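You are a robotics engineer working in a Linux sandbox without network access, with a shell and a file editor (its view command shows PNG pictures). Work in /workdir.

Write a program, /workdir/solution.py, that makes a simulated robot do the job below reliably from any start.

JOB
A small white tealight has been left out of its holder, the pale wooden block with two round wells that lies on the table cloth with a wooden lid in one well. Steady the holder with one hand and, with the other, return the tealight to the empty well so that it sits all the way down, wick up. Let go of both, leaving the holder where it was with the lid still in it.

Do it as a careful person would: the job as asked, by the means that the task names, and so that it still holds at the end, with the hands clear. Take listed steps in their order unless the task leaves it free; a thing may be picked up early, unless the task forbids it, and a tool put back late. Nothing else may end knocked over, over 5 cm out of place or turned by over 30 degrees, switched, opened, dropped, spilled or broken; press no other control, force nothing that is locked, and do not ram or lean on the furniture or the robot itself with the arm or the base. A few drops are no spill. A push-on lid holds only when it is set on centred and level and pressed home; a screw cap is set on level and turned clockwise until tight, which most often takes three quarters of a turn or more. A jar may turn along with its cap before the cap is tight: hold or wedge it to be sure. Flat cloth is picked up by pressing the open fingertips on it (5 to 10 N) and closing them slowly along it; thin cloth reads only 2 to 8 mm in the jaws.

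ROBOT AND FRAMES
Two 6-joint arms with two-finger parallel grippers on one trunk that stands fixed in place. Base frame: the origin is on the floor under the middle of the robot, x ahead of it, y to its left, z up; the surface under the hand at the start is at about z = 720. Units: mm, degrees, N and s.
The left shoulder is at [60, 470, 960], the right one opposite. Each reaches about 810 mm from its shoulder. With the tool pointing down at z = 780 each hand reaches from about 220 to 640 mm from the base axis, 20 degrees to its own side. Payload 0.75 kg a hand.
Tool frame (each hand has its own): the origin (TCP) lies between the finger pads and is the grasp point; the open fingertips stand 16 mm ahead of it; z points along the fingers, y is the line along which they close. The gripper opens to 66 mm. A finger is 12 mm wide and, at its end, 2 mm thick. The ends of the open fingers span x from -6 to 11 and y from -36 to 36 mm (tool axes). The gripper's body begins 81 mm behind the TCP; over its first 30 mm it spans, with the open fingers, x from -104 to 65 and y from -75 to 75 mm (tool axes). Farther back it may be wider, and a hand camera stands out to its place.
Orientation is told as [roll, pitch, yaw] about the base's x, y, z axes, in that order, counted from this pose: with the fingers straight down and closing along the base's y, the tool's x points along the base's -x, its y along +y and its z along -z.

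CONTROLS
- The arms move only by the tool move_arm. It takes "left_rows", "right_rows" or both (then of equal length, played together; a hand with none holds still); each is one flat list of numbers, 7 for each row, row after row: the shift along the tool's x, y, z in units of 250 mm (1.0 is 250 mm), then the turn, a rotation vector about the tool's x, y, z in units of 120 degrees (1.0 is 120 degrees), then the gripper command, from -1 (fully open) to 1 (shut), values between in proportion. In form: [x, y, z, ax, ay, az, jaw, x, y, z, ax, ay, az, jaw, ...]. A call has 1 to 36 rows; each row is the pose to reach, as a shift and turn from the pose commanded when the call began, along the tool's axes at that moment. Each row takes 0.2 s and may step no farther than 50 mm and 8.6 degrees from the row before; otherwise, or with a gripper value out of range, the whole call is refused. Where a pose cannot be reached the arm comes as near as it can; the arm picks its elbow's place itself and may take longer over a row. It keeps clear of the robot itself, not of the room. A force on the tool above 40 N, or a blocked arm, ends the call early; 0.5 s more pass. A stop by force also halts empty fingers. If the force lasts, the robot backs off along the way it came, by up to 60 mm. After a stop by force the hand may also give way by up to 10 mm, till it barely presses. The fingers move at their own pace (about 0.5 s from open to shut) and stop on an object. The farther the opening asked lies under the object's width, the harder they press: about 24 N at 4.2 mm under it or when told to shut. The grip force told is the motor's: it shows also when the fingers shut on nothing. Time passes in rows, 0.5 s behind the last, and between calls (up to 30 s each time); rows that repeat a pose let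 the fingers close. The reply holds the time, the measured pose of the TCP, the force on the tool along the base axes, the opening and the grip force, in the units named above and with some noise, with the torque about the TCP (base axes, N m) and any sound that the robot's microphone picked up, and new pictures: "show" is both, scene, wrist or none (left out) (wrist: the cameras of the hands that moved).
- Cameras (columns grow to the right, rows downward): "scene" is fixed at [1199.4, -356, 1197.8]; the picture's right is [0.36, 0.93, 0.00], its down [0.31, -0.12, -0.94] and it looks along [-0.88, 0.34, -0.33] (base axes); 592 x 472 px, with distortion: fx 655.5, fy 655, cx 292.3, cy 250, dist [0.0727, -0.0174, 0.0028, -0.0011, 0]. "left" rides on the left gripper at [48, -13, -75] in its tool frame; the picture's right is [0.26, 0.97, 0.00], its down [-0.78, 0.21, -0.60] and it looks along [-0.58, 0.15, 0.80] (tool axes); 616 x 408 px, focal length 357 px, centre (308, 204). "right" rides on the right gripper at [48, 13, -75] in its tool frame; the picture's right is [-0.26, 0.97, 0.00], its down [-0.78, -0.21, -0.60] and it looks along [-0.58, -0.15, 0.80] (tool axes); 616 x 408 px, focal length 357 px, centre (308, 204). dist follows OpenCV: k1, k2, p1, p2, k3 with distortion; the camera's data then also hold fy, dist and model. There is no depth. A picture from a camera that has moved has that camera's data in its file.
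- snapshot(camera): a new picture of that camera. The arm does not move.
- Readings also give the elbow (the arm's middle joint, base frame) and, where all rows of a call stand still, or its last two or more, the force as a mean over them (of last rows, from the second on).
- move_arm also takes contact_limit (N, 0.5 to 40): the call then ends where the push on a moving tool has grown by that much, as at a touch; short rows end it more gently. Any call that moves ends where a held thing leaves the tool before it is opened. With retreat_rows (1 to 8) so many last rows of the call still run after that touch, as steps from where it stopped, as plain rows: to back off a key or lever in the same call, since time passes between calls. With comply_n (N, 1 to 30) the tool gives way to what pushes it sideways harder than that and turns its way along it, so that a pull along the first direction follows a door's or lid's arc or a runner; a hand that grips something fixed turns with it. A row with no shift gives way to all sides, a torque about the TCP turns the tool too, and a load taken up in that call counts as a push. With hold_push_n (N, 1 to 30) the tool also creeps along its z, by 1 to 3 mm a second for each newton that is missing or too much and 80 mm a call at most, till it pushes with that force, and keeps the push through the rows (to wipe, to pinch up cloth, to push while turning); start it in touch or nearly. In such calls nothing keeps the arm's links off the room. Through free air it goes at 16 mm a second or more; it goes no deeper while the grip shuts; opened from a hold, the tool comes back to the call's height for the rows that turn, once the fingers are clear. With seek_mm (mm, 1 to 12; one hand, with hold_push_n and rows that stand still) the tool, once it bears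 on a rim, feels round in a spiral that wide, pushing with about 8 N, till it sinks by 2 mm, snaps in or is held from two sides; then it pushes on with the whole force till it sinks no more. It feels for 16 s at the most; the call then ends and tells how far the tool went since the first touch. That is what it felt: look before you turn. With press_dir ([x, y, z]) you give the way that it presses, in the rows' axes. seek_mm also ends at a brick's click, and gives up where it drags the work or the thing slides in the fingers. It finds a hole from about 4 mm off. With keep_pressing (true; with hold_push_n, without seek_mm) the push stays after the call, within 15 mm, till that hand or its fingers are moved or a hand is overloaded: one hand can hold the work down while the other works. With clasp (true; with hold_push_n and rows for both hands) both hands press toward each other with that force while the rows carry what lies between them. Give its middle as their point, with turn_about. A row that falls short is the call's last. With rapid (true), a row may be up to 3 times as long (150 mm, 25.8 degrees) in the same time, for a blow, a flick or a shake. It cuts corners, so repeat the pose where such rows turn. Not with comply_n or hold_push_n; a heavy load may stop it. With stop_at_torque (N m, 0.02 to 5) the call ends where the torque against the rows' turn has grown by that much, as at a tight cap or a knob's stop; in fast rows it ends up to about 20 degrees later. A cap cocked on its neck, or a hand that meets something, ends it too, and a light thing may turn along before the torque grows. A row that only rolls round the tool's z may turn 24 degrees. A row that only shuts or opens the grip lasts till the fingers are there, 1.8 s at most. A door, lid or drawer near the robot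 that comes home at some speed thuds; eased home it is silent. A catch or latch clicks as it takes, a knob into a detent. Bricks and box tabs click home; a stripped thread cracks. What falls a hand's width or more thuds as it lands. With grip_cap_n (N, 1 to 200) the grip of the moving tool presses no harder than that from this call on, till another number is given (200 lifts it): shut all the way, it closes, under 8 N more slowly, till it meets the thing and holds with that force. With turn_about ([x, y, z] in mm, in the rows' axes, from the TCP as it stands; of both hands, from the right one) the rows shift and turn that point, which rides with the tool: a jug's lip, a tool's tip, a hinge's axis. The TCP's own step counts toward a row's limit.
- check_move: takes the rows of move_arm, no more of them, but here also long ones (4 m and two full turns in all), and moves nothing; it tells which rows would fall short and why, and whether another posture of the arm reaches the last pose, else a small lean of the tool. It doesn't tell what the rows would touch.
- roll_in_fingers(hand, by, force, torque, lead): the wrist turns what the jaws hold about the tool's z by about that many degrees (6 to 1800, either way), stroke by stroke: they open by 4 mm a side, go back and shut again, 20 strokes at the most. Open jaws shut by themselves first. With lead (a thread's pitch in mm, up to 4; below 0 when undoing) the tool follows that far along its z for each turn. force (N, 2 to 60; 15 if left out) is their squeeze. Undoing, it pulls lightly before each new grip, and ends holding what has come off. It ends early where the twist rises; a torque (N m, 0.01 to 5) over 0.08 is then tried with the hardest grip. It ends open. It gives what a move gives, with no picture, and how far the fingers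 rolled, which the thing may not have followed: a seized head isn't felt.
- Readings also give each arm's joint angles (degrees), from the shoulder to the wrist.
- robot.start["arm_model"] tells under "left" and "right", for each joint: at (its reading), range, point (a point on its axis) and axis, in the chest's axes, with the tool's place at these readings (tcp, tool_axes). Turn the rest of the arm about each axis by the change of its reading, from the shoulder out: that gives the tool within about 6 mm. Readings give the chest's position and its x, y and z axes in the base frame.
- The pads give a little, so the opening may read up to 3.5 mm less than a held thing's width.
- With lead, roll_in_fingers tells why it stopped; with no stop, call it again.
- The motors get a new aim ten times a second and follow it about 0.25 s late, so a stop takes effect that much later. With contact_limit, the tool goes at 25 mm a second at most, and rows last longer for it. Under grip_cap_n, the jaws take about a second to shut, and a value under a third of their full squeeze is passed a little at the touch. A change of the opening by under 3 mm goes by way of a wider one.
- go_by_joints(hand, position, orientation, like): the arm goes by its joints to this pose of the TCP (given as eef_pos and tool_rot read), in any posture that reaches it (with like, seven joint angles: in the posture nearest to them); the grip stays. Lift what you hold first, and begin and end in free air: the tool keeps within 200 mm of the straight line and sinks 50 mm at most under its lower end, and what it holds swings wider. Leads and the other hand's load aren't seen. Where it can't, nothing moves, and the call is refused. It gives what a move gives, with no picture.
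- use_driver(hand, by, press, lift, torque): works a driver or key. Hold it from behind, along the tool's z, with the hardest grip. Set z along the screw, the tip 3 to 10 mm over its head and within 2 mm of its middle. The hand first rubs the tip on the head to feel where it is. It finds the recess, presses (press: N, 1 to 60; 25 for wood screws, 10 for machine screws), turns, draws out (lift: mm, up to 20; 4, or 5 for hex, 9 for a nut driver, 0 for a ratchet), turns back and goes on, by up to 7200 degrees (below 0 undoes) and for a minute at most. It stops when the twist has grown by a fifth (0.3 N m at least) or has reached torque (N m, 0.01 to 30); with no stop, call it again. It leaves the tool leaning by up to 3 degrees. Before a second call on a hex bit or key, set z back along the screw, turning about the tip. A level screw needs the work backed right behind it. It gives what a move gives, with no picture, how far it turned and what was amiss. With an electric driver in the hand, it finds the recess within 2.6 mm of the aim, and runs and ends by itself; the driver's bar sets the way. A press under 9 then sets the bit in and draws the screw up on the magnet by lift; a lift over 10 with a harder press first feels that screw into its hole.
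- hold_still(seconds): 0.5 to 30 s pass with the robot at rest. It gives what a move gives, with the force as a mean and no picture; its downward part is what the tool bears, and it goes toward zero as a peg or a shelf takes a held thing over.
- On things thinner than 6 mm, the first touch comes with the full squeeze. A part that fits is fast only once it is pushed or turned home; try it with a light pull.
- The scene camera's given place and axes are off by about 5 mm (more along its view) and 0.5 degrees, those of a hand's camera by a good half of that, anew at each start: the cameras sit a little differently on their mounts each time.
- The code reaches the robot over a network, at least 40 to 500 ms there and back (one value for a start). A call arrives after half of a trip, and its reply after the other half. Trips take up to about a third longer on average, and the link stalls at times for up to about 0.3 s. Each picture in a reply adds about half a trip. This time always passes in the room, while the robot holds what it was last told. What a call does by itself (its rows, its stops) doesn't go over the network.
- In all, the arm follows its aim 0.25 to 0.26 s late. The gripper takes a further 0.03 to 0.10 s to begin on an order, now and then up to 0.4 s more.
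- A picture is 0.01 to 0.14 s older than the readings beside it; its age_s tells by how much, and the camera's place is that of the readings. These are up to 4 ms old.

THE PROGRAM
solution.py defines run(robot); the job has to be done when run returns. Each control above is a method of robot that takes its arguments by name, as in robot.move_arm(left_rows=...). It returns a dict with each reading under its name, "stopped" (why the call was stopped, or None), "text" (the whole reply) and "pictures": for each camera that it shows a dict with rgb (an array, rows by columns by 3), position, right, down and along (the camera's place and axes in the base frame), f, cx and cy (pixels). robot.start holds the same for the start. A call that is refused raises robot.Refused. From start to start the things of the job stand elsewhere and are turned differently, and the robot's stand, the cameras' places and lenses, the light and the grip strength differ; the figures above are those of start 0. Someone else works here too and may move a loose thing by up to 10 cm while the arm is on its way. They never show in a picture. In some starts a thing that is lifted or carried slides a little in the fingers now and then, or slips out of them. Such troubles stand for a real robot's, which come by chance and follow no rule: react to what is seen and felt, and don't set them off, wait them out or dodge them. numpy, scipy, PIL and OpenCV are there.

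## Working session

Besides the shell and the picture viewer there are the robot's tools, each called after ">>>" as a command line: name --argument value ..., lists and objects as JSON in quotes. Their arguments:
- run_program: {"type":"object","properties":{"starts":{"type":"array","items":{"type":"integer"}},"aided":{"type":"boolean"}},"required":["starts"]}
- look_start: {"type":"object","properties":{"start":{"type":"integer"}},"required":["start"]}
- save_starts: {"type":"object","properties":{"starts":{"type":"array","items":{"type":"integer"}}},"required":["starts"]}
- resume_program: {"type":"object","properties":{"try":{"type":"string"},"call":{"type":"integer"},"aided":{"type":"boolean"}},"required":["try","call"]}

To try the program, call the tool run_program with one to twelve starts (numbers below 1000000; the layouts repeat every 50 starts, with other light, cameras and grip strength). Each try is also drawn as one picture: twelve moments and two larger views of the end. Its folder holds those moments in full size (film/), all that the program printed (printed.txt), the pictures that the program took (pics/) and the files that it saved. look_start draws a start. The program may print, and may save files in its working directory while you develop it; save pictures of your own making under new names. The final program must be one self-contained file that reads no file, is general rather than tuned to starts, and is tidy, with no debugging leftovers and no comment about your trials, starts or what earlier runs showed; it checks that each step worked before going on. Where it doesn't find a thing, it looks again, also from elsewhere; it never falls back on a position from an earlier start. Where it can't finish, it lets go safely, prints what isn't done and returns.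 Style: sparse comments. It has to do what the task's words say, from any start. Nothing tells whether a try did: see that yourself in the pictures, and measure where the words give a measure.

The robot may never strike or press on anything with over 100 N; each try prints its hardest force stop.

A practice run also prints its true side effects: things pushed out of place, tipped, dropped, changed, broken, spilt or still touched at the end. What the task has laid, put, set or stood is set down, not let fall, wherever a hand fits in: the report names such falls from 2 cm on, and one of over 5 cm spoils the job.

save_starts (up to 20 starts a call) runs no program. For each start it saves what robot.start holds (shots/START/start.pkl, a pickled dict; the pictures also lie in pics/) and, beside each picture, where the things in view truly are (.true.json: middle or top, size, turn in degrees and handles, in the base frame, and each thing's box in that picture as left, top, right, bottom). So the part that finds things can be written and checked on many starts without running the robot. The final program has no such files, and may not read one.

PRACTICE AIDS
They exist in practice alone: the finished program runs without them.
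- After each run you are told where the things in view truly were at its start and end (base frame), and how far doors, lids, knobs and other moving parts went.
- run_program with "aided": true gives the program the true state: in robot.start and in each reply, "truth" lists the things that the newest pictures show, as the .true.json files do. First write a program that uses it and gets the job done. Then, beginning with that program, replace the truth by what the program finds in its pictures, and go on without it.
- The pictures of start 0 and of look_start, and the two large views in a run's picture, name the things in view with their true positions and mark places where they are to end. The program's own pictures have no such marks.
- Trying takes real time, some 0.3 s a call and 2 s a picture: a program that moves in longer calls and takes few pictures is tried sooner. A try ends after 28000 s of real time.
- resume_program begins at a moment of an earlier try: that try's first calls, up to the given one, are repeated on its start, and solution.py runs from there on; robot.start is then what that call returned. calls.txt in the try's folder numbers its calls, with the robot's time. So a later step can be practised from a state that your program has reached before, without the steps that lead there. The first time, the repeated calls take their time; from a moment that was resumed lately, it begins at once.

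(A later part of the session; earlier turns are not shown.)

>>> run_program --starts '[1048,1049,1050,1051,1052,1053,1054,1055,1056,1057,1058,1059]' --aided false

```text
start 1048: the program ran to its end; ended at 94 s after 38 calls; force stops 0; side effects: none; picture: runs/046_start1048/film.png
truly, at the start (base frame, mm): wooden holder block middle [470.0, 0.0, 736.0], turned -90.0 degrees; tealight middle [500.0, 198.0, 728.0], turned -7.0 degrees; block top [470.0, 21.0, 735.0], turned -90.0 degrees; round wooden lid middle [470.0, -22.0, 740.0], turned -90.0 degrees; felt waxing block middle [650.0, 230.0, 735.0], turned -98.0 degrees
truly, at the end (base frame, mm): wooden holder block middle [472.0, 0.0, 736.0], turned -89.0 degrees; tealight middle [472.0, 22.0, 743.0], turned -32.0 degrees; block top [472.0, 21.0, 735.0], turned -89.0 degrees; round wooden lid middle [473.0, -21.0, 740.0], turned -89.0 degrees; felt waxing block middle [650.0, 230.0, 735.0], turned -98.0 degrees; foil wrapping sheet middle [460.0, -400.0, 721.0], its own corners [[388.0, -305.0, 721.0], [374.0, -484.0, 720.0], [534.0, -495.0, 720.0], [545.0, -317.0, 721.0]], 100% lying open
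The tealight sits in its well.

start 1049: the program ran to its end; ended at 99 s after 37 calls; force stops 0; side effects: none; picture: runs/046_start1049/film.png
truly, at the start (base frame, mm): wooden holder block middle [470.0, -50.0, 736.0], turned -90.0 degrees; tealight middle [438.0, 160.0, 728.0], turned -146.0 degrees; block top [470.0, -29.0, 735.0], turned -90.0 degrees; round wooden lid middle [470.0, -72.0, 740.0], turned -90.0 degrees; felt waxing block middle [650.0, 180.0, 735.0], turned -98.0 degrees
truly, at the end (base frame, mm): wooden holder block middle [469.0, -51.0, 736.0], turned -90.0 degrees; tealight middle [470.0, -29.0, 743.0], turned -159.0 degrees; block top [469.0, -29.0, 735.0], turned -90.0 degrees; round wooden lid middle [470.0, -72.0, 740.0], turned -90.0 degrees; felt waxing block middle [650.0, 180.0, 735.0], turned -98.0 degrees
The tealight sits in its well.

start 1050: the program ran to its end; ended at 94 s after 37 calls; force stops 0; side effects: none; picture: runs/046_start1050/film.png
truly, at the start (base frame, mm): wooden holder block middle [420.0, -50.0, 736.0], turned -90.0 degrees; tealight middle [337.0, 59.0, 728.0], turned -14.0 degrees; block top [420.0, -29.0, 735.0], turned -90.0 degrees; round wooden lid middle [420.0, -72.0, 740.0], turned -90.0 degrees; felt waxing block middle [600.0, 180.0, 735.0], turned -98.0 degrees; foil wrapping sheet middle [410.0, -450.0, 721.0], its own corners [[338.0, -355.0, 721.0], [324.0, -534.0, 720.0], [484.0, -545.0, 720.0], [495.0, -367.0, 721.0]], 100% lying open; beeswax block middle [650.0, -230.0, 732.0], turned -78.0 degrees; sanding block middle [670.0, -100.0, 735.0], turned -15.0 degrees
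truly, at the end (base frame, mm): wooden holder block middle [420.0, -50.0, 736.0], turned -90.0 degrees; tealight middle [420.0, -28.0, 743.0], turned -13.0 degrees; block top [420.0, -28.0, 735.0], turned -90.0 degrees; round wooden lid middle [420.0, -71.0, 740.0], turned -90.0 degrees; foil wrapping sheet middle [410.0, -450.0, 721.0], its own corners [[338.0, -355.0, 721.0], [324.0, -534.0, 720.0], [484.0, -545.0, 720.0], [495.0, -367.0, 721.0]], 100% lying open; beeswax block middle [650.0, -230.0, 732.0], turned -78.0 degrees; sanding block middle [670.0, -100.0, 735.0], turned -15.0 degrees
The tealight sits in its well.

start 1051: the program ran to its end; ended at 90 s after 39 calls; force stops 0; side effects: none; picture: runs/046_start1051/film.png
truly, at the start (base frame, mm): wooden holder block middle [420.0, -100.0, 736.0], turned -90.0 degrees; tealight middle [373.0, 40.0, 728.0], turned -68.0 degrees; block top [420.0, -79.0, 735.0], turned -90.0 degrees; round wooden lid middle [420.0, -122.0, 740.0], turned -90.0 degrees; felt waxing block middle [600.0, 130.0, 735.0], turned -98.0 degrees; foil wrapping sheet middle [410.0, -500.0, 721.0], its own corners [[338.0, -405.0, 721.0], [324.0, -584.0, 720.0], [484.0, -595.0, 720.0], [495.0, -417.0, 721.0]], 100% lying open; beeswax block middle [650.0, -280.0, 732.0], turned -78.0 degrees; sanding block middle [670.0, -150.0, 735.0], turned -15.0 degrees
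truly, at the end (base frame, mm): wooden holder block middle [419.0, -99.0, 736.0], turned -91.0 degrees; tealight middle [420.0, -77.0, 743.0], turned -66.0 degrees; block top [420.0, -78.0, 735.0], turned -91.0 degrees; round wooden lid middle [420.0, -121.0, 740.0], turned -91.0 degrees; foil wrapping sheet middle [410.0, -500.0, 721.0], its own corners [[338.0, -405.0, 721.0], [324.0, -584.0, 720.0], [484.0, -595.0, 720.0], [495.0, -417.0, 721.0]], 100% lying open; beeswax block middle [650.0, -280.0, 732.0], turned -78.0 degrees; sanding block middle [670.0, -150.0, 735.0], turned -15.0 degrees
The tealight sits in its well.

start 1052: the program ran to its end; ended at 87 s after 38 calls; force stops 0; side effects: none; picture: runs/046_start1052/film.png
truly, at the start (base frame, mm): wooden holder block middle [420.0, -50.0, 736.0], turned -90.0 degrees; tealight middle [508.0, 2.0, 728.0], turned -152.0 degrees; block top [420.0, -29.0, 735.0], turned -90.0 degrees; round wooden lid middle [420.0, -72.0, 740.0], turned -90.0 degrees; beeswax block middle [650.0, -230.0, 732.0], turned -78.0 degrees; sanding block middle [670.0, -100.0, 735.0], turned -15.0 degrees; felt waxing block middle [600.0, 180.0, 735.0], turned -98.0 degrees; foil wrapping sheet middle [410.0, -450.0, 721.0], its own corners [[338.0, -355.0, 721.0], [324.0, -534.0, 720.0], [484.0, -545.0, 720.0], [495.0, -367.0, 721.0]], 100% lying open
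truly, at the end (base frame, mm): wooden holder block middle [419.0, -52.0, 736.0], turned -90.0 degrees; tealight middle [420.0, -30.0, 743.0], turned -158.0 degrees; block top [419.0, -30.0, 735.0], turned -90.0 degrees; round wooden lid middle [420.0, -73.0, 740.0], turned -90.0 degrees; beeswax block middle [650.0, -230.0, 732.0], turned -78.0 degrees; sanding block middle [670.0, -100.0, 735.0], turned -15.0 degrees; foil wrapping sheet middle [410.0, -450.0, 721.0], its own corners [[338.0, -355.0, 721.0], [324.0, -534.0, 720.0], [484.0, -545.0, 720.0], [495.0, -367.0, 721.0]], 100% lying open; felt waxing block middle [600.0, 180.0, 735.0], turned -98.0 degrees
The tealight sits in its well.

start 1053: the program ran to its end; ended at 98 s after 36 calls; force stops 0; side effects: none; picture: runs/046_start1053/film.png
truly, at the start (base frame, mm): wooden holder block middle [470.0, -50.0, 736.0], turned -90.0 degrees; tealight middle [398.0, 103.0, 728.0], turned 3.0 degrees; block top [470.0, -29.0, 735.0], turned -90.0 degrees; round wooden lid middle [470.0, -72.0, 740.0], turned -90.0 degrees; felt waxing block middle [650.0, 180.0, 735.0], turned -98.0 degrees
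truly, at the end (base frame, mm): wooden holder block middle [470.0, -50.0, 736.0], turned -90.0 degrees; tealight middle [470.0, -29.0, 743.0], turned -1.0 degrees; block top [470.0, -28.0, 735.0], turned -90.0 degrees; round wooden lid middle [470.0, -71.0, 740.0], turned -90.0 degrees
The tealight sits in its well.

start 1054: the program ran to its end; ended at 91 s after 38 calls; force stops 0; side effects: none; picture: runs/046_start1054/film.png
truly, at the start (base frame, mm): wooden holder block middle [420.0, -50.0, 736.0], turned -90.0 degrees; tealight middle [435.0, 163.0, 728.0], turned -22.0 degrees; block top [420.0, -29.0, 735.0], turned -90.0 degrees; round wooden lid middle [420.0, -72.0, 740.0], turned -90.0 degrees; beeswax block middle [650.0, -230.0, 732.0], turned -78.0 degrees; sanding block middle [670.0, -100.0, 735.0], turned -15.0 degrees; foil wrapping sheet middle [410.0, -450.0, 721.0], its own corners [[338.0, -355.0, 721.0], [324.0, -534.0, 720.0], [484.0, -545.0, 720.0], [495.0, -367.0, 721.0]], 100% lying open; felt waxing block middle [600.0, 180.0, 735.0], turned -98.0 degrees
truly, at the end (base frame, mm): wooden holder block middle [422.0, -50.0, 736.0], turned -89.0 degrees; tealight middle [422.0, -29.0, 743.0], turned -45.0 degrees; block top [422.0, -28.0, 735.0], turned -89.0 degrees; round wooden lid middle [423.0, -71.0, 740.0], turned -90.0 degrees; beeswax block middle [650.0, -230.0, 732.0], turned -78.0 degrees; sanding block middle [670.0, -100.0, 735.0], turned -15.0 degrees; foil wrapping sheet middle [410.0, -450.0, 721.0], its own corners [[338.0, -355.0, 721.0], [324.0, -534.0, 720.0], [484.0, -545.0, 720.0], [495.0, -367.0, 721.0]], 100% lying open
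The tealight sits in its well.

start 1055: the program ran to its end; ended at 86 s after 36 calls; force stops 0; side effects: none; picture: runs/046_start1055/film.png
truly, at the start (base frame, mm): wooden holder block middle [420.0, 0.0, 736.0], turned -90.0 degrees; tealight middle [389.0, 155.0, 728.0], turned 31.0 degrees; block top [420.0, 21.0, 735.0], turned -90.0 degrees; round wooden lid middle [420.0, -22.0, 740.0], turned -90.0 degrees; felt waxing block middle [600.0, 230.0, 735.0], turned -98.0 degrees; sanding block middle [670.0, -50.0, 735.0], turned -15.0 degrees; beeswax block middle [650.0, -180.0, 732.0], turned -78.0 degrees; foil wrapping sheet middle [410.0, -400.0, 721.0], its own corners [[338.0, -305.0, 721.0], [324.0, -484.0, 720.0], [484.0, -495.0, 720.0], [495.0, -317.0, 721.0]], 100% lying open
truly, at the end (base frame, mm): wooden holder block middle [420.0, 0.0, 736.0], turned -90.0 degrees; tealight middle [420.0, 21.0, 743.0], turned 26.0 degrees; block top [420.0, 22.0, 735.0], turned -90.0 degrees; round wooden lid middle [420.0, -21.0, 740.0], turned -90.0 degrees; foil wrapping sheet middle [410.0, -400.0, 721.0], its own corners [[338.0, -305.0, 721.0], [324.0, -484.0, 720.0], [484.0, -495.0, 720.0], [495.0, -317.0, 721.0]], 100% lying open; beeswax block middle [650.0, -180.0, 732.0], turned -78.0 degrees; sanding block middle [670.0, -50.0, 735.0], turned -15.0 degrees
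The tealight sits in its well.

start 1056: the program ran to its end; ended at 93 s after 36 calls; force stops 0; side effects: none; picture: runs/046_start1056/film.png
truly, at the start (base frame, mm): wooden holder block middle [420.0, -50.0, 736.0], turned -90.0 degrees; tealight middle [499.0, 2.0, 728.0], turned -60.0 degrees; block top [420.0, -29.0, 735.0], turned -90.0 degrees; round wooden lid middle [420.0, -72.0, 740.0], turned -90.0 degrees; foil wrapping sheet middle [410.0, -450.0, 721.0], its own corners [[338.0, -355.0, 721.0], [324.0, -534.0, 720.0], [484.0, -545.0, 720.0], [495.0, -367.0, 721.0]], 100% lying open; beeswax block middle [650.0, -230.0, 732.0], turned -78.0 degrees; felt waxing block middle [600.0, 180.0, 735.0], turned -98.0 degrees; sanding block middle [670.0, -100.0, 735.0], turned -15.0 degrees
truly, at the end (base frame, mm): wooden holder block middle [420.0, -50.0, 736.0], turned -89.0 degrees; tealight middle [420.0, -29.0, 743.0], turned -69.0 degrees; block top [420.0, -28.0, 735.0], turned -89.0 degrees; round wooden lid middle [420.0, -71.0, 740.0], turned -90.0 degrees; foil wrapping sheet middle [410.0, -450.0, 721.0], its own corners [[338.0, -355.0, 721.0], [324.0, -534.0, 720.0], [484.0, -545.0, 720.0], [495.0, -367.0, 721.0]], 100% lying open; beeswax block middle [650.0, -230.0, 732.0], turned -78.0 degrees; sanding block middle [670.0, -100.0, 735.0], turned -15.0 degrees
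The tealight sits in its well.

start 1057: the program ran to its end; ended at 102 s after 37 calls; force stops 0; side effects: none; picture: runs/046_start1057/film.png
truly, at the start (base frame, mm): wooden holder block middle [420.0, -100.0, 736.0], turned -90.0 degrees; tealight middle [453.0, 96.0, 728.0], turned -22.0 degrees; block top [420.0, -79.0, 735.0], turned -90.0 degrees; round wooden lid middle [420.0, -122.0, 740.0], turned -90.0 degrees; beeswax block middle [650.0, -280.0, 732.0], turned -78.0 degrees; sanding block middle [670.0, -150.0, 735.0], turned -15.0 degrees; felt waxing block middle [600.0, 130.0, 735.0], turned -98.0 degrees; foil wrapping sheet middle [410.0, -500.0, 721.0], its own corners [[338.0, -405.0, 721.0], [324.0, -584.0, 720.0], [484.0, -595.0, 720.0], [495.0, -417.0, 721.0]], 100% lying open; small carton middle [791.0, -477.0, 775.0], turned -87.0 degrees
truly, at the end (base frame, mm): wooden holder block middle [420.0, -100.0, 736.0], turned -89.0 degrees; tealight middle [420.0, -80.0, 743.0], turned -28.0 degrees; block top [420.0, -79.0, 735.0], turned -89.0 degrees; round wooden lid middle [420.0, -122.0, 740.0], turned -89.0 degrees; beeswax block middle [650.0, -280.0, 732.0], turned -78.0 degrees; sanding block middle [670.0, -150.0, 735.0], turned -15.0 degrees; foil wrapping sheet middle [410.0, -500.0, 721.0], its own corners [[338.0, -405.0, 721.0], [324.0, -584.0, 720.0], [484.0, -595.0, 720.0], [495.0, -417.0, 721.0]], 100% lying open; small carton middle [791.0, -477.0, 775.0], turned -87.0 degrees
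The tealight sits in its well.

start 1058: the program ran to its end; ended at 86 s after 37 calls; force stops 0; side effects: none; picture: runs/046_start1058/film.png
truly, at the start (base frame, mm): wooden holder block middle [420.0, -100.0, 736.0], turned -90.0 degrees; tealight middle [357.0, 25.0, 728.0], turned 154.0 degrees; block top [420.0, -79.0, 735.0], turned -90.0 degrees; felt waxing block middle [600.0, 130.0, 735.0], turned -98.0 degrees; round wooden lid middle [420.0, -122.0, 740.0], turned -90.0 degrees; foil wrapping sheet middle [410.0, -500.0, 721.0], its own corners [[338.0, -405.0, 721.0], [324.0, -584.0, 720.0], [484.0, -595.0, 720.0], [495.0, -417.0, 721.0]], 100% lying open; beeswax block middle [650.0, -280.0, 732.0], turned -78.0 degrees; sanding block middle [670.0, -150.0, 735.0], turned -15.0 degrees
truly, at the end (base frame, mm): wooden holder block middle [422.0, -101.0, 736.0], turned -89.0 degrees; tealight middle [422.0, -79.0, 743.0], turned 154.0 degrees; block top [421.0, -79.0, 735.0], turned -89.0 degrees; felt waxing block middle [600.0, 130.0, 735.0], turned -98.0 degrees; round wooden lid middle [421.0, -122.0, 740.0], turned -90.0 degrees; foil wrapping sheet middle [410.0, -500.0, 721.0], its own corners [[338.0, -405.0, 721.0], [324.0, -584.0, 720.0], [484.0, -595.0, 720.0], [495.0, -417.0, 721.0]], 100% lying open; beeswax block middle [650.0, -280.0, 732.0], turned -78.0 degrees; sanding block middle [670.0, -150.0, 735.0], turned -15.0 degrees
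The tealight sits in its well.

start 1059: the program ran to its end; ended at 83 s after 36 calls; force stops 0; side effects: none; picture: runs/046_start1059/film.png
truly, at the start (base frame, mm): wooden holder block middle [420.0, -50.0, 736.0], turned -90.0 degrees; tealight middle [461.0, 29.0, 728.0], turned -179.0 degrees; block top [420.0, -29.0, 735.0], turned -90.0 degrees; round wooden lid middle [420.0, -72.0, 740.0], turned -90.0 degrees; beeswax block middle [650.0, -230.0, 732.0], turned -78.0 degrees; sanding block middle [670.0, -100.0, 735.0], turned -15.0 degrees; foil wrapping sheet middle [410.0, -450.0, 721.0], its own corners [[338.0, -355.0, 721.0], [324.0, -534.0, 720.0], [484.0, -545.0, 720.0], [495.0, -367.0, 721.0]], 100% lying open; felt waxing block middle [600.0, 180.0, 735.0], turned -98.0 degrees
truly, at the end (base frame, mm): wooden holder block middle [421.0, -50.0, 736.0], turned -88.0 degrees; tealight middle [420.0, -28.0, 743.0], turned 175.0 degrees; block top [420.0, -28.0, 735.0], turned -88.0 degrees; round wooden lid middle [421.0, -71.0, 740.0], turned -89.0 degrees; beeswax block middle [650.0, -230.0, 732.0], turned -78.0 degrees; sanding block middle [670.0, -100.0, 735.0], turned -15.0 degrees; foil wrapping sheet middle [410.0, -450.0, 721.0], its own corners [[338.0, -355.0, 721.0], [324.0, -534.0, 720.0], [484.0, -545.0, 720.0], [495.0, -367.0, 721.0]], 100% lying open
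The tealight sits in its well.
```

>>> run_program --starts '[1060,1061,1062,1063,1064,1065,1066,1067,1068,1069,1070,1071]' --aided false

```text
start 1060: the program ran to its end; ended at 84 s after 36 calls; force stops 0; side effects: none; picture: runs/047_start1060/film.png
truly, at the start (base frame, mm): wooden holder block middle [420.0, -100.0, 736.0], turned -90.0 degrees; tealight middle [459.0, 26.0, 728.0], turned 91.0 degrees; block top [420.0, -79.0, 735.0], turned -90.0 degrees; round wooden lid middle [420.0, -122.0, 740.0], turned -90.0 degrees; beeswax block middle [650.0, -280.0, 732.0], turned -78.0 degrees; foil wrapping sheet middle [410.0, -500.0, 721.0], its own corners [[338.0, -405.0, 721.0], [324.0, -584.0, 720.0], [484.0, -595.0, 720.0], [495.0, -417.0, 721.0]], 100% lying open; felt waxing block middle [600.0, 130.0, 735.0], turned -98.0 degrees; sanding block middle [670.0, -150.0, 735.0], turned -15.0 degrees
truly, at the end (base frame, mm): wooden holder block middle [420.0, -99.0, 736.0], turned -89.0 degrees; tealight middle [419.0, -77.0, 743.0], turned 85.0 degrees; block top [419.0, -77.0, 735.0], turned -89.0 degrees; round wooden lid middle [420.0, -120.0, 740.0], turned -90.0 degrees; beeswax block middle [650.0, -280.0, 732.0], turned -78.0 degrees; foil wrapping sheet middle [410.0, -500.0, 721.0], its own corners [[338.0, -405.0, 721.0], [324.0, -584.0, 720.0], [484.0, -595.0, 720.0], [495.0, -417.0, 721.0]], 100% lying open; felt waxing block middle [600.0, 130.0, 735.0], turned -98.0 degrees; sanding block middle [670.0, -150.0, 735.0], turned -15.0 degrees
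The tealight sits in its well.

start 1061: the program ran to its end; ended at 106 s after 45 calls; force stops 0; side effects: none; picture: runs/047_start1061/film.png
truly, at the start (base frame, mm): wooden holder block middle [420.0, -100.0, 736.0], turned -90.0 degrees; tealight middle [325.0, 106.0, 728.0], turned -156.0 degrees; block top [420.0, -79.0, 735.0], turned -90.0 degrees; round wooden lid middle [420.0, -122.0, 740.0], turned -90.0 degrees; sanding block middle [670.0, -150.0, 735.0], turned -15.0 degrees; beeswax block middle [650.0, -280.0, 732.0], turned -78.0 degrees; foil wrapping sheet middle [410.0, -500.0, 721.0], its own corners [[338.0, -405.0, 721.0], [324.0, -584.0, 720.0], [484.0, -595.0, 720.0], [495.0, -417.0, 721.0]], 100% lying open; felt waxing block middle [600.0, 130.0, 735.0], turned -98.0 degrees
truly, at the end (base frame, mm): wooden holder block middle [422.0, -99.0, 736.0], turned -90.0 degrees; tealight middle [421.0, -77.0, 743.0], turned -157.0 degrees; block top [422.0, -77.0, 735.0], turned -90.0 degrees; round wooden lid middle [422.0, -120.0, 740.0], turned -89.0 degrees; sanding block middle [670.0, -150.0, 735.0], turned -15.0 degrees; beeswax block middle [650.0, -280.0, 732.0], turned -78.0 degrees; foil wrapping sheet middle [410.0, -500.0, 721.0], its own corners [[338.0, -405.0, 721.0], [324.0, -584.0, 720.0], [484.0, -595.0, 720.0], [495.0, -417.0, 721.0]], 100% lying open
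Looking again: the tealight is no longer where it was
The tealight sits in its well.

start 1062: the program ran to its end; ended at 89 s after 36 calls; force stops 0; side effects: none; picture: runs/047_start1062/film.png
truly, at the start (base frame, mm): wooden holder block middle [420.0, -50.0, 736.0], turned -90.0 degrees; tealight middle [535.0, 46.0, 728.0], turned 175.0 degrees; block top [420.0, -29.0, 735.0], turned -90.0 degrees; round wooden lid middle [420.0, -72.0, 740.0], turned -90.0 degrees; felt waxing block middle [600.0, 180.0, 735.0], turned -98.0 degrees; foil wrapping sheet middle [410.0, -450.0, 721.0], its own corners [[338.0, -355.0, 721.0], [324.0, -534.0, 720.0], [484.0, -545.0, 720.0], [495.0, -367.0, 721.0]], 100% lying open; beeswax block middle [650.0, -230.0, 732.0], turned -78.0 degrees
truly, at the end (base frame, mm): wooden holder block middle [422.0, -50.0, 736.0], turned -90.0 degrees; tealight middle [422.0, -28.0, 743.0], turned 157.0 degrees; block top [422.0, -28.0, 735.0], turned -90.0 degrees; round wooden lid middle [423.0, -71.0, 740.0], turned -89.0 degrees; felt waxing block middle [600.0, 180.0, 735.0], turned -98.0 degrees; foil wrapping sheet middle [410.0, -450.0, 721.0], its own corners [[338.0, -355.0, 721.0], [324.0, -534.0, 720.0], [484.0, -545.0, 720.0], [495.0, -367.0, 721.0]], 100% lying open; beeswax block middle [650.0, -230.0, 732.0], turned -78.0 degrees; sanding block middle [670.0, -100.0, 735.0], turned -15.0 degrees
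The tealight sits in its well.

start 1063: the program ran to its end; ended at 90 s after 36 calls; force stops 0; side effects: none; picture: runs/047_start1063/film.png
truly, at the start (base frame, mm): wooden holder block middle [470.0, -50.0, 736.0], turned -90.0 degrees; tealight middle [567.0, 49.0, 728.0], turned 108.0 degrees; block top [470.0, -29.0, 735.0], turned -90.0 degrees; round wooden lid middle [470.0, -72.0, 740.0], turned -90.0 degrees
truly, at the end (base frame, mm): wooden holder block middle [469.0, -50.0, 736.0], turned -90.0 degrees; tealight middle [470.0, -28.0, 743.0], turned 98.0 degrees; block top [469.0, -28.0, 735.0], turned -90.0 degrees; round wooden lid middle [469.0, -71.0, 740.0], turned -90.0 degrees
The tealight sits in its well.

start 1064: the program ran to its end; ended at 99 s after 37 calls; force stops 0; side effects: none; picture: runs/047_start1064/film.png
truly, at the start (base frame, mm): wooden holder block middle [420.0, -100.0, 736.0], turned -90.0 degrees; tealight middle [525.0, 100.0, 728.0], turned 4.0 degrees; block top [420.0, -79.0, 735.0], turned -90.0 degrees; round wooden lid middle [420.0, -122.0, 740.0], turned -90.0 degrees; felt waxing block middle [600.0, 130.0, 735.0], turned -98.0 degrees; beeswax block middle [650.0, -280.0, 732.0], turned -78.0 degrees; foil wrapping sheet middle [410.0, -500.0, 721.0], its own corners [[338.0, -405.0, 721.0], [324.0, -584.0, 720.0], [484.0, -595.0, 720.0], [495.0, -417.0, 721.0]], 100% lying open; sanding block middle [670.0, -150.0, 735.0], turned -15.0 degrees
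truly, at the end (base frame, mm): wooden holder block middle [420.0, -100.0, 736.0], turned -90.0 degrees; tealight middle [420.0, -78.0, 743.0], turned -15.0 degrees; block top [420.0, -78.0, 735.0], turned -90.0 degrees; round wooden lid middle [420.0, -121.0, 740.0], turned -90.0 degrees; beeswax block middle [650.0, -280.0, 732.0], turned -78.0 degrees; felt waxing block middle [600.0, 130.0, 735.0], turned -98.0 degrees; foil wrapping sheet middle [410.0, -500.0, 721.0], its own corners [[338.0, -405.0, 721.0], [324.0, -584.0, 720.0], [484.0, -595.0, 720.0], [495.0, -417.0, 721.0]], 100% lying open; sanding block middle [670.0, -150.0, 735.0], turned -15.0 degrees
The tealight sits in its well.

start 1065: the program ran to its end; ended at 108 s after 49 calls; force stops 0; side effects: none; picture: runs/047_start1065/film.png
truly, at the start (base frame, mm): wooden holder block middle [470.0, -50.0, 736.0], turned -90.0 degrees; tealight middle [494.0, 85.0, 728.0], turned -35.0 degrees; block top [470.0, -29.0, 735.0], turned -90.0 degrees; round wooden lid middle [470.0, -72.0, 740.0], turned -90.0 degrees; felt waxing block middle [650.0, 180.0, 735.0], turned -98.0 degrees; foil wrapping sheet middle [460.0, -450.0, 721.0], its own corners [[388.0, -355.0, 721.0], [374.0, -534.0, 720.0], [534.0, -545.0, 720.0], [545.0, -367.0, 721.0]], 100% lying open; beeswax block middle [700.0, -230.0, 732.0], turned -78.0 degrees; sanding block middle [720.0, -100.0, 735.0], turned -15.0 degrees
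truly, at the end (base frame, mm): wooden holder block middle [471.0, -51.0, 736.0], turned -90.0 degrees; tealight middle [471.0, -30.0, 743.0], turned -43.0 degrees; block top [470.0, -29.0, 735.0], turned -90.0 degrees; round wooden lid middle [471.0, -72.0, 740.0], turned -90.0 degrees; foil wrapping sheet middle [460.0, -450.0, 721.0], its own corners [[388.0, -355.0, 721.0], [374.0, -534.0, 720.0], [534.0, -545.0, 720.0], [545.0, -367.0, 721.0]], 100% lying open; beeswax block middle [700.0, -230.0, 732.0], turned -78.0 degrees; sanding block middle [720.0, -100.0, 735.0], turned -15.0 degrees
The tealight sits in its well.

start 1066: the program ran to its end; ended at 136 s after 59 calls; force stops 0; side effects: none; picture: runs/047_start1066/film.png
truly, at the start (base frame, mm): wooden holder block middle [420.0, -50.0, 736.0], turned -90.0 degrees; tealight middle [346.0, -13.0, 728.0], turned -155.0 degrees; block top [420.0, -29.0, 735.0], turned -90.0 degrees; round wooden lid middle [420.0, -72.0, 740.0], turned -90.0 degrees; felt waxing block middle [600.0, 180.0, 735.0], turned -98.0 degrees; sanding block middle [670.0, -100.0, 735.0], turned -15.0 degrees
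truly, at the end (base frame, mm): wooden holder block middle [421.0, -49.0, 736.0], turned -89.0 degrees; tealight middle [421.0, -28.0, 743.0], turned -146.0 degrees; block top [421.0, -28.0, 735.0], turned -89.0 degrees; round wooden lid middle [422.0, -71.0, 740.0], turned -89.0 degrees; sanding block middle [670.0, -100.0, 735.0], turned -15.0 degrees
Looking again: the tealight sits badly in the fingers
The tealight sits in its well.

start 1067: the program ran to its end; ended at 93 s after 38 calls; force stops 0; side effects: none; picture: runs/047_start1067/film.png
truly, at the start (base frame, mm): wooden holder block middle [470.0, -100.0, 736.0], turned -90.0 degrees; tealight middle [536.0, 82.0, 728.0], turned 117.0 degrees; block top [470.0, -79.0, 735.0], turned -90.0 degrees; round wooden lid middle [470.0, -122.0, 740.0], turned -90.0 degrees; felt waxing block middle [650.0, 130.0, 735.0], turned -98.0 degrees
truly, at the end (base frame, mm): wooden holder block middle [471.0, -100.0, 736.0], turned -90.0 degrees; tealight middle [472.0, -79.0, 743.0], turned 102.0 degrees; block top [471.0, -79.0, 735.0], turned -90.0 degrees; round wooden lid middle [472.0, -121.0, 740.0], turned -90.0 degrees; felt waxing block middle [650.0, 130.0, 735.0], turned -98.0 degrees
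The tealight sits in its well.

start 1068: the program ran to its end; ended at 115 s after 42 calls; force stops 0; side effects: none; picture: runs/047_start1068/film.png
truly, at the start (base frame, mm): wooden holder block middle [420.0, -50.0, 736.0], turned -90.0 degrees; tealight middle [495.0, 132.0, 728.0], turned -109.0 degrees; block top [420.0, -29.0, 735.0], turned -90.0 degrees; round wooden lid middle [420.0, -72.0, 740.0], turned -90.0 degrees; felt waxing block middle [600.0, 180.0, 735.0], turned -98.0 degrees; sanding block middle [670.0, -100.0, 735.0], turned -15.0 degrees; beeswax block middle [650.0, -230.0, 732.0], turned -78.0 degrees; foil wrapping sheet middle [410.0, -450.0, 721.0], its own corners [[338.0, -355.0, 721.0], [324.0, -534.0, 720.0], [484.0, -545.0, 720.0], [495.0, -367.0, 721.0]], 100% lying open
truly, at the end (base frame, mm): wooden holder block middle [421.0, -50.0, 736.0], turned -90.0 degrees; tealight middle [421.0, -28.0, 743.0], turned -125.0 degrees; block top [421.0, -28.0, 735.0], turned -90.0 degrees; round wooden lid middle [421.0, -71.0, 740.0], turned -90.0 degrees; felt waxing block middle [600.0, 180.0, 735.0], turned -98.0 degrees; beeswax block middle [650.0, -230.0, 732.0], turned -78.0 degrees; sanding block middle [670.0, -100.0, 735.0], turned -15.0 degrees; foil wrapping sheet middle [410.0, -450.0, 721.0], its own corners [[338.0, -355.0, 721.0], [324.0, -534.0, 720.0], [484.0, -545.0, 720.0], [495.0, -367.0, 721.0]], 100% lying open
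The tealight sits in its well.

start 1069: the program ran to its end; ended at 87 s after 36 calls; force stops 0; side effects: none; picture: runs/047_start1069/film.png
truly, at the start (base frame, mm): wooden holder block middle [370.0, 0.0, 736.0], turned -90.0 degrees; tealight middle [339.0, 164.0, 728.0], turned 113.0 degrees; block top [370.0, 21.0, 735.0], turned -90.0 degrees; round wooden lid middle [370.0, -22.0, 740.0], turned -90.0 degrees; felt waxing block middle [550.0, 230.0, 735.0], turned -98.0 degrees; sanding block middle [620.0, -50.0, 735.0], turned -15.0 degrees; beeswax block middle [600.0, -180.0, 732.0], turned -78.0 degrees
truly, at the end (base frame, mm): wooden holder block middle [372.0, 1.0, 736.0], turned -90.0 degrees; tealight middle [372.0, 23.0, 743.0], turned 101.0 degrees; block top [372.0, 23.0, 735.0], turned -90.0 degrees; round wooden lid middle [372.0, -20.0, 740.0], turned -89.0 degrees; felt waxing block middle [550.0, 230.0, 735.0], turned -98.0 degrees; foil wrapping sheet middle [360.0, -400.0, 721.0], its own corners [[288.0, -305.0, 721.0], [274.0, -484.0, 720.0], [434.0, -495.0, 720.0], [445.0, -317.0, 721.0]], 100% lying open; beeswax block middle [600.0, -180.0, 732.0], turned -78.0 degrees
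The tealight sits in its well.

start 1070: the program ran to its end; ended at 205 s after 77 calls; force stops 0; side effects: none; picture: runs/047_start1070/film.png
truly, at the start (base frame, mm): wooden holder block middle [420.0, -100.0, 736.0], turned -90.0 degrees; tealight middle [525.0, -4.0, 728.0], turned 79.0 degrees; block top [420.0, -79.0, 735.0], turned -90.0 degrees; round wooden lid middle [420.0, -122.0, 740.0], turned -90.0 degrees; beeswax block middle [650.0, -280.0, 732.0], turned -78.0 degrees; sanding block middle [670.0, -150.0, 735.0], turned -15.0 degrees; foil wrapping sheet middle [410.0, -500.0, 721.0], its own corners [[338.0, -405.0, 721.0], [324.0, -584.0, 720.0], [484.0, -595.0, 720.0], [495.0, -417.0, 721.0]], 100% lying open; felt waxing block middle [600.0, 130.0, 735.0], turned -98.0 degrees
truly, at the end (base frame, mm): wooden holder block middle [421.0, -99.0, 736.0], turned -90.0 degrees; tealight middle [420.0, -77.0, 743.0], turned 112.0 degrees; block top [421.0, -77.0, 735.0], turned -90.0 degrees; round wooden lid middle [421.0, -120.0, 740.0], turned -90.0 degrees; beeswax block middle [650.0, -280.0, 732.0], turned -78.0 degrees; sanding block middle [670.0, -150.0, 735.0], turned -15.0 degrees; foil wrapping sheet middle [410.0, -500.0, 721.0], its own corners [[338.0, -405.0, 721.0], [324.0, -584.0, 720.0], [484.0, -595.0, 720.0], [495.0, -417.0, 721.0]], 100% lying open; felt waxing block middle [600.0, 130.0, 735.0], turned -98.0 degrees
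truly, parts that move: inspection lamp switch slides from 0 (shut) to 2 (open) mm: -0 at the start, -0 to -0 on the way, -0 at the end
Looking again: the tealight is no longer where it was
The tealight sits in its well.

start 1071: the program ran to its end; ended at 97 s after 36 calls; force stops 0; side effects: none; picture: runs/047_start1071/film.png
truly, at the start (base frame, mm): wooden holder block middle [370.0, -50.0, 736.0], turned -90.0 degrees; tealight middle [251.0, 78.0, 728.0], turned 94.0 degrees; block top [370.0, -29.0, 735.0], turned -90.0 degrees; round wooden lid middle [370.0, -72.0, 740.0], turned -90.0 degrees; beeswax block middle [600.0, -230.0, 732.0], turned -78.0 degrees; sanding block middle [620.0, -100.0, 735.0], turned -15.0 degrees; foil wrapping sheet middle [360.0, -450.0, 721.0], its own corners [[288.0, -355.0, 721.0], [274.0, -534.0, 720.0], [434.0, -545.0, 720.0], [445.0, -367.0, 721.0]], 100% lying open; felt waxing block middle [550.0, 180.0, 735.0], turned -98.0 degrees
truly, at the end (base frame, mm): wooden holder block middle [370.0, -50.0, 736.0], turned -91.0 degrees; tealight middle [370.0, -28.0, 743.0], turned 152.0 degrees; block top [370.0, -28.0, 735.0], turned -91.0 degrees; round wooden lid middle [370.0, -72.0, 740.0], turned -90.0 degrees; beeswax block middle [600.0, -230.0, 732.0], turned -78.0 degrees; sanding block middle [620.0, -100.0, 735.0], turned -15.0 degrees; foil wrapping sheet middle [360.0, -450.0, 721.0], its own corners [[288.0, -355.0, 721.0], [274.0, -534.0, 720.0], [434.0, -545.0, 720.0], [445.0, -367.0, 721.0]], 100% lying open
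The tealight sits in its well.
```

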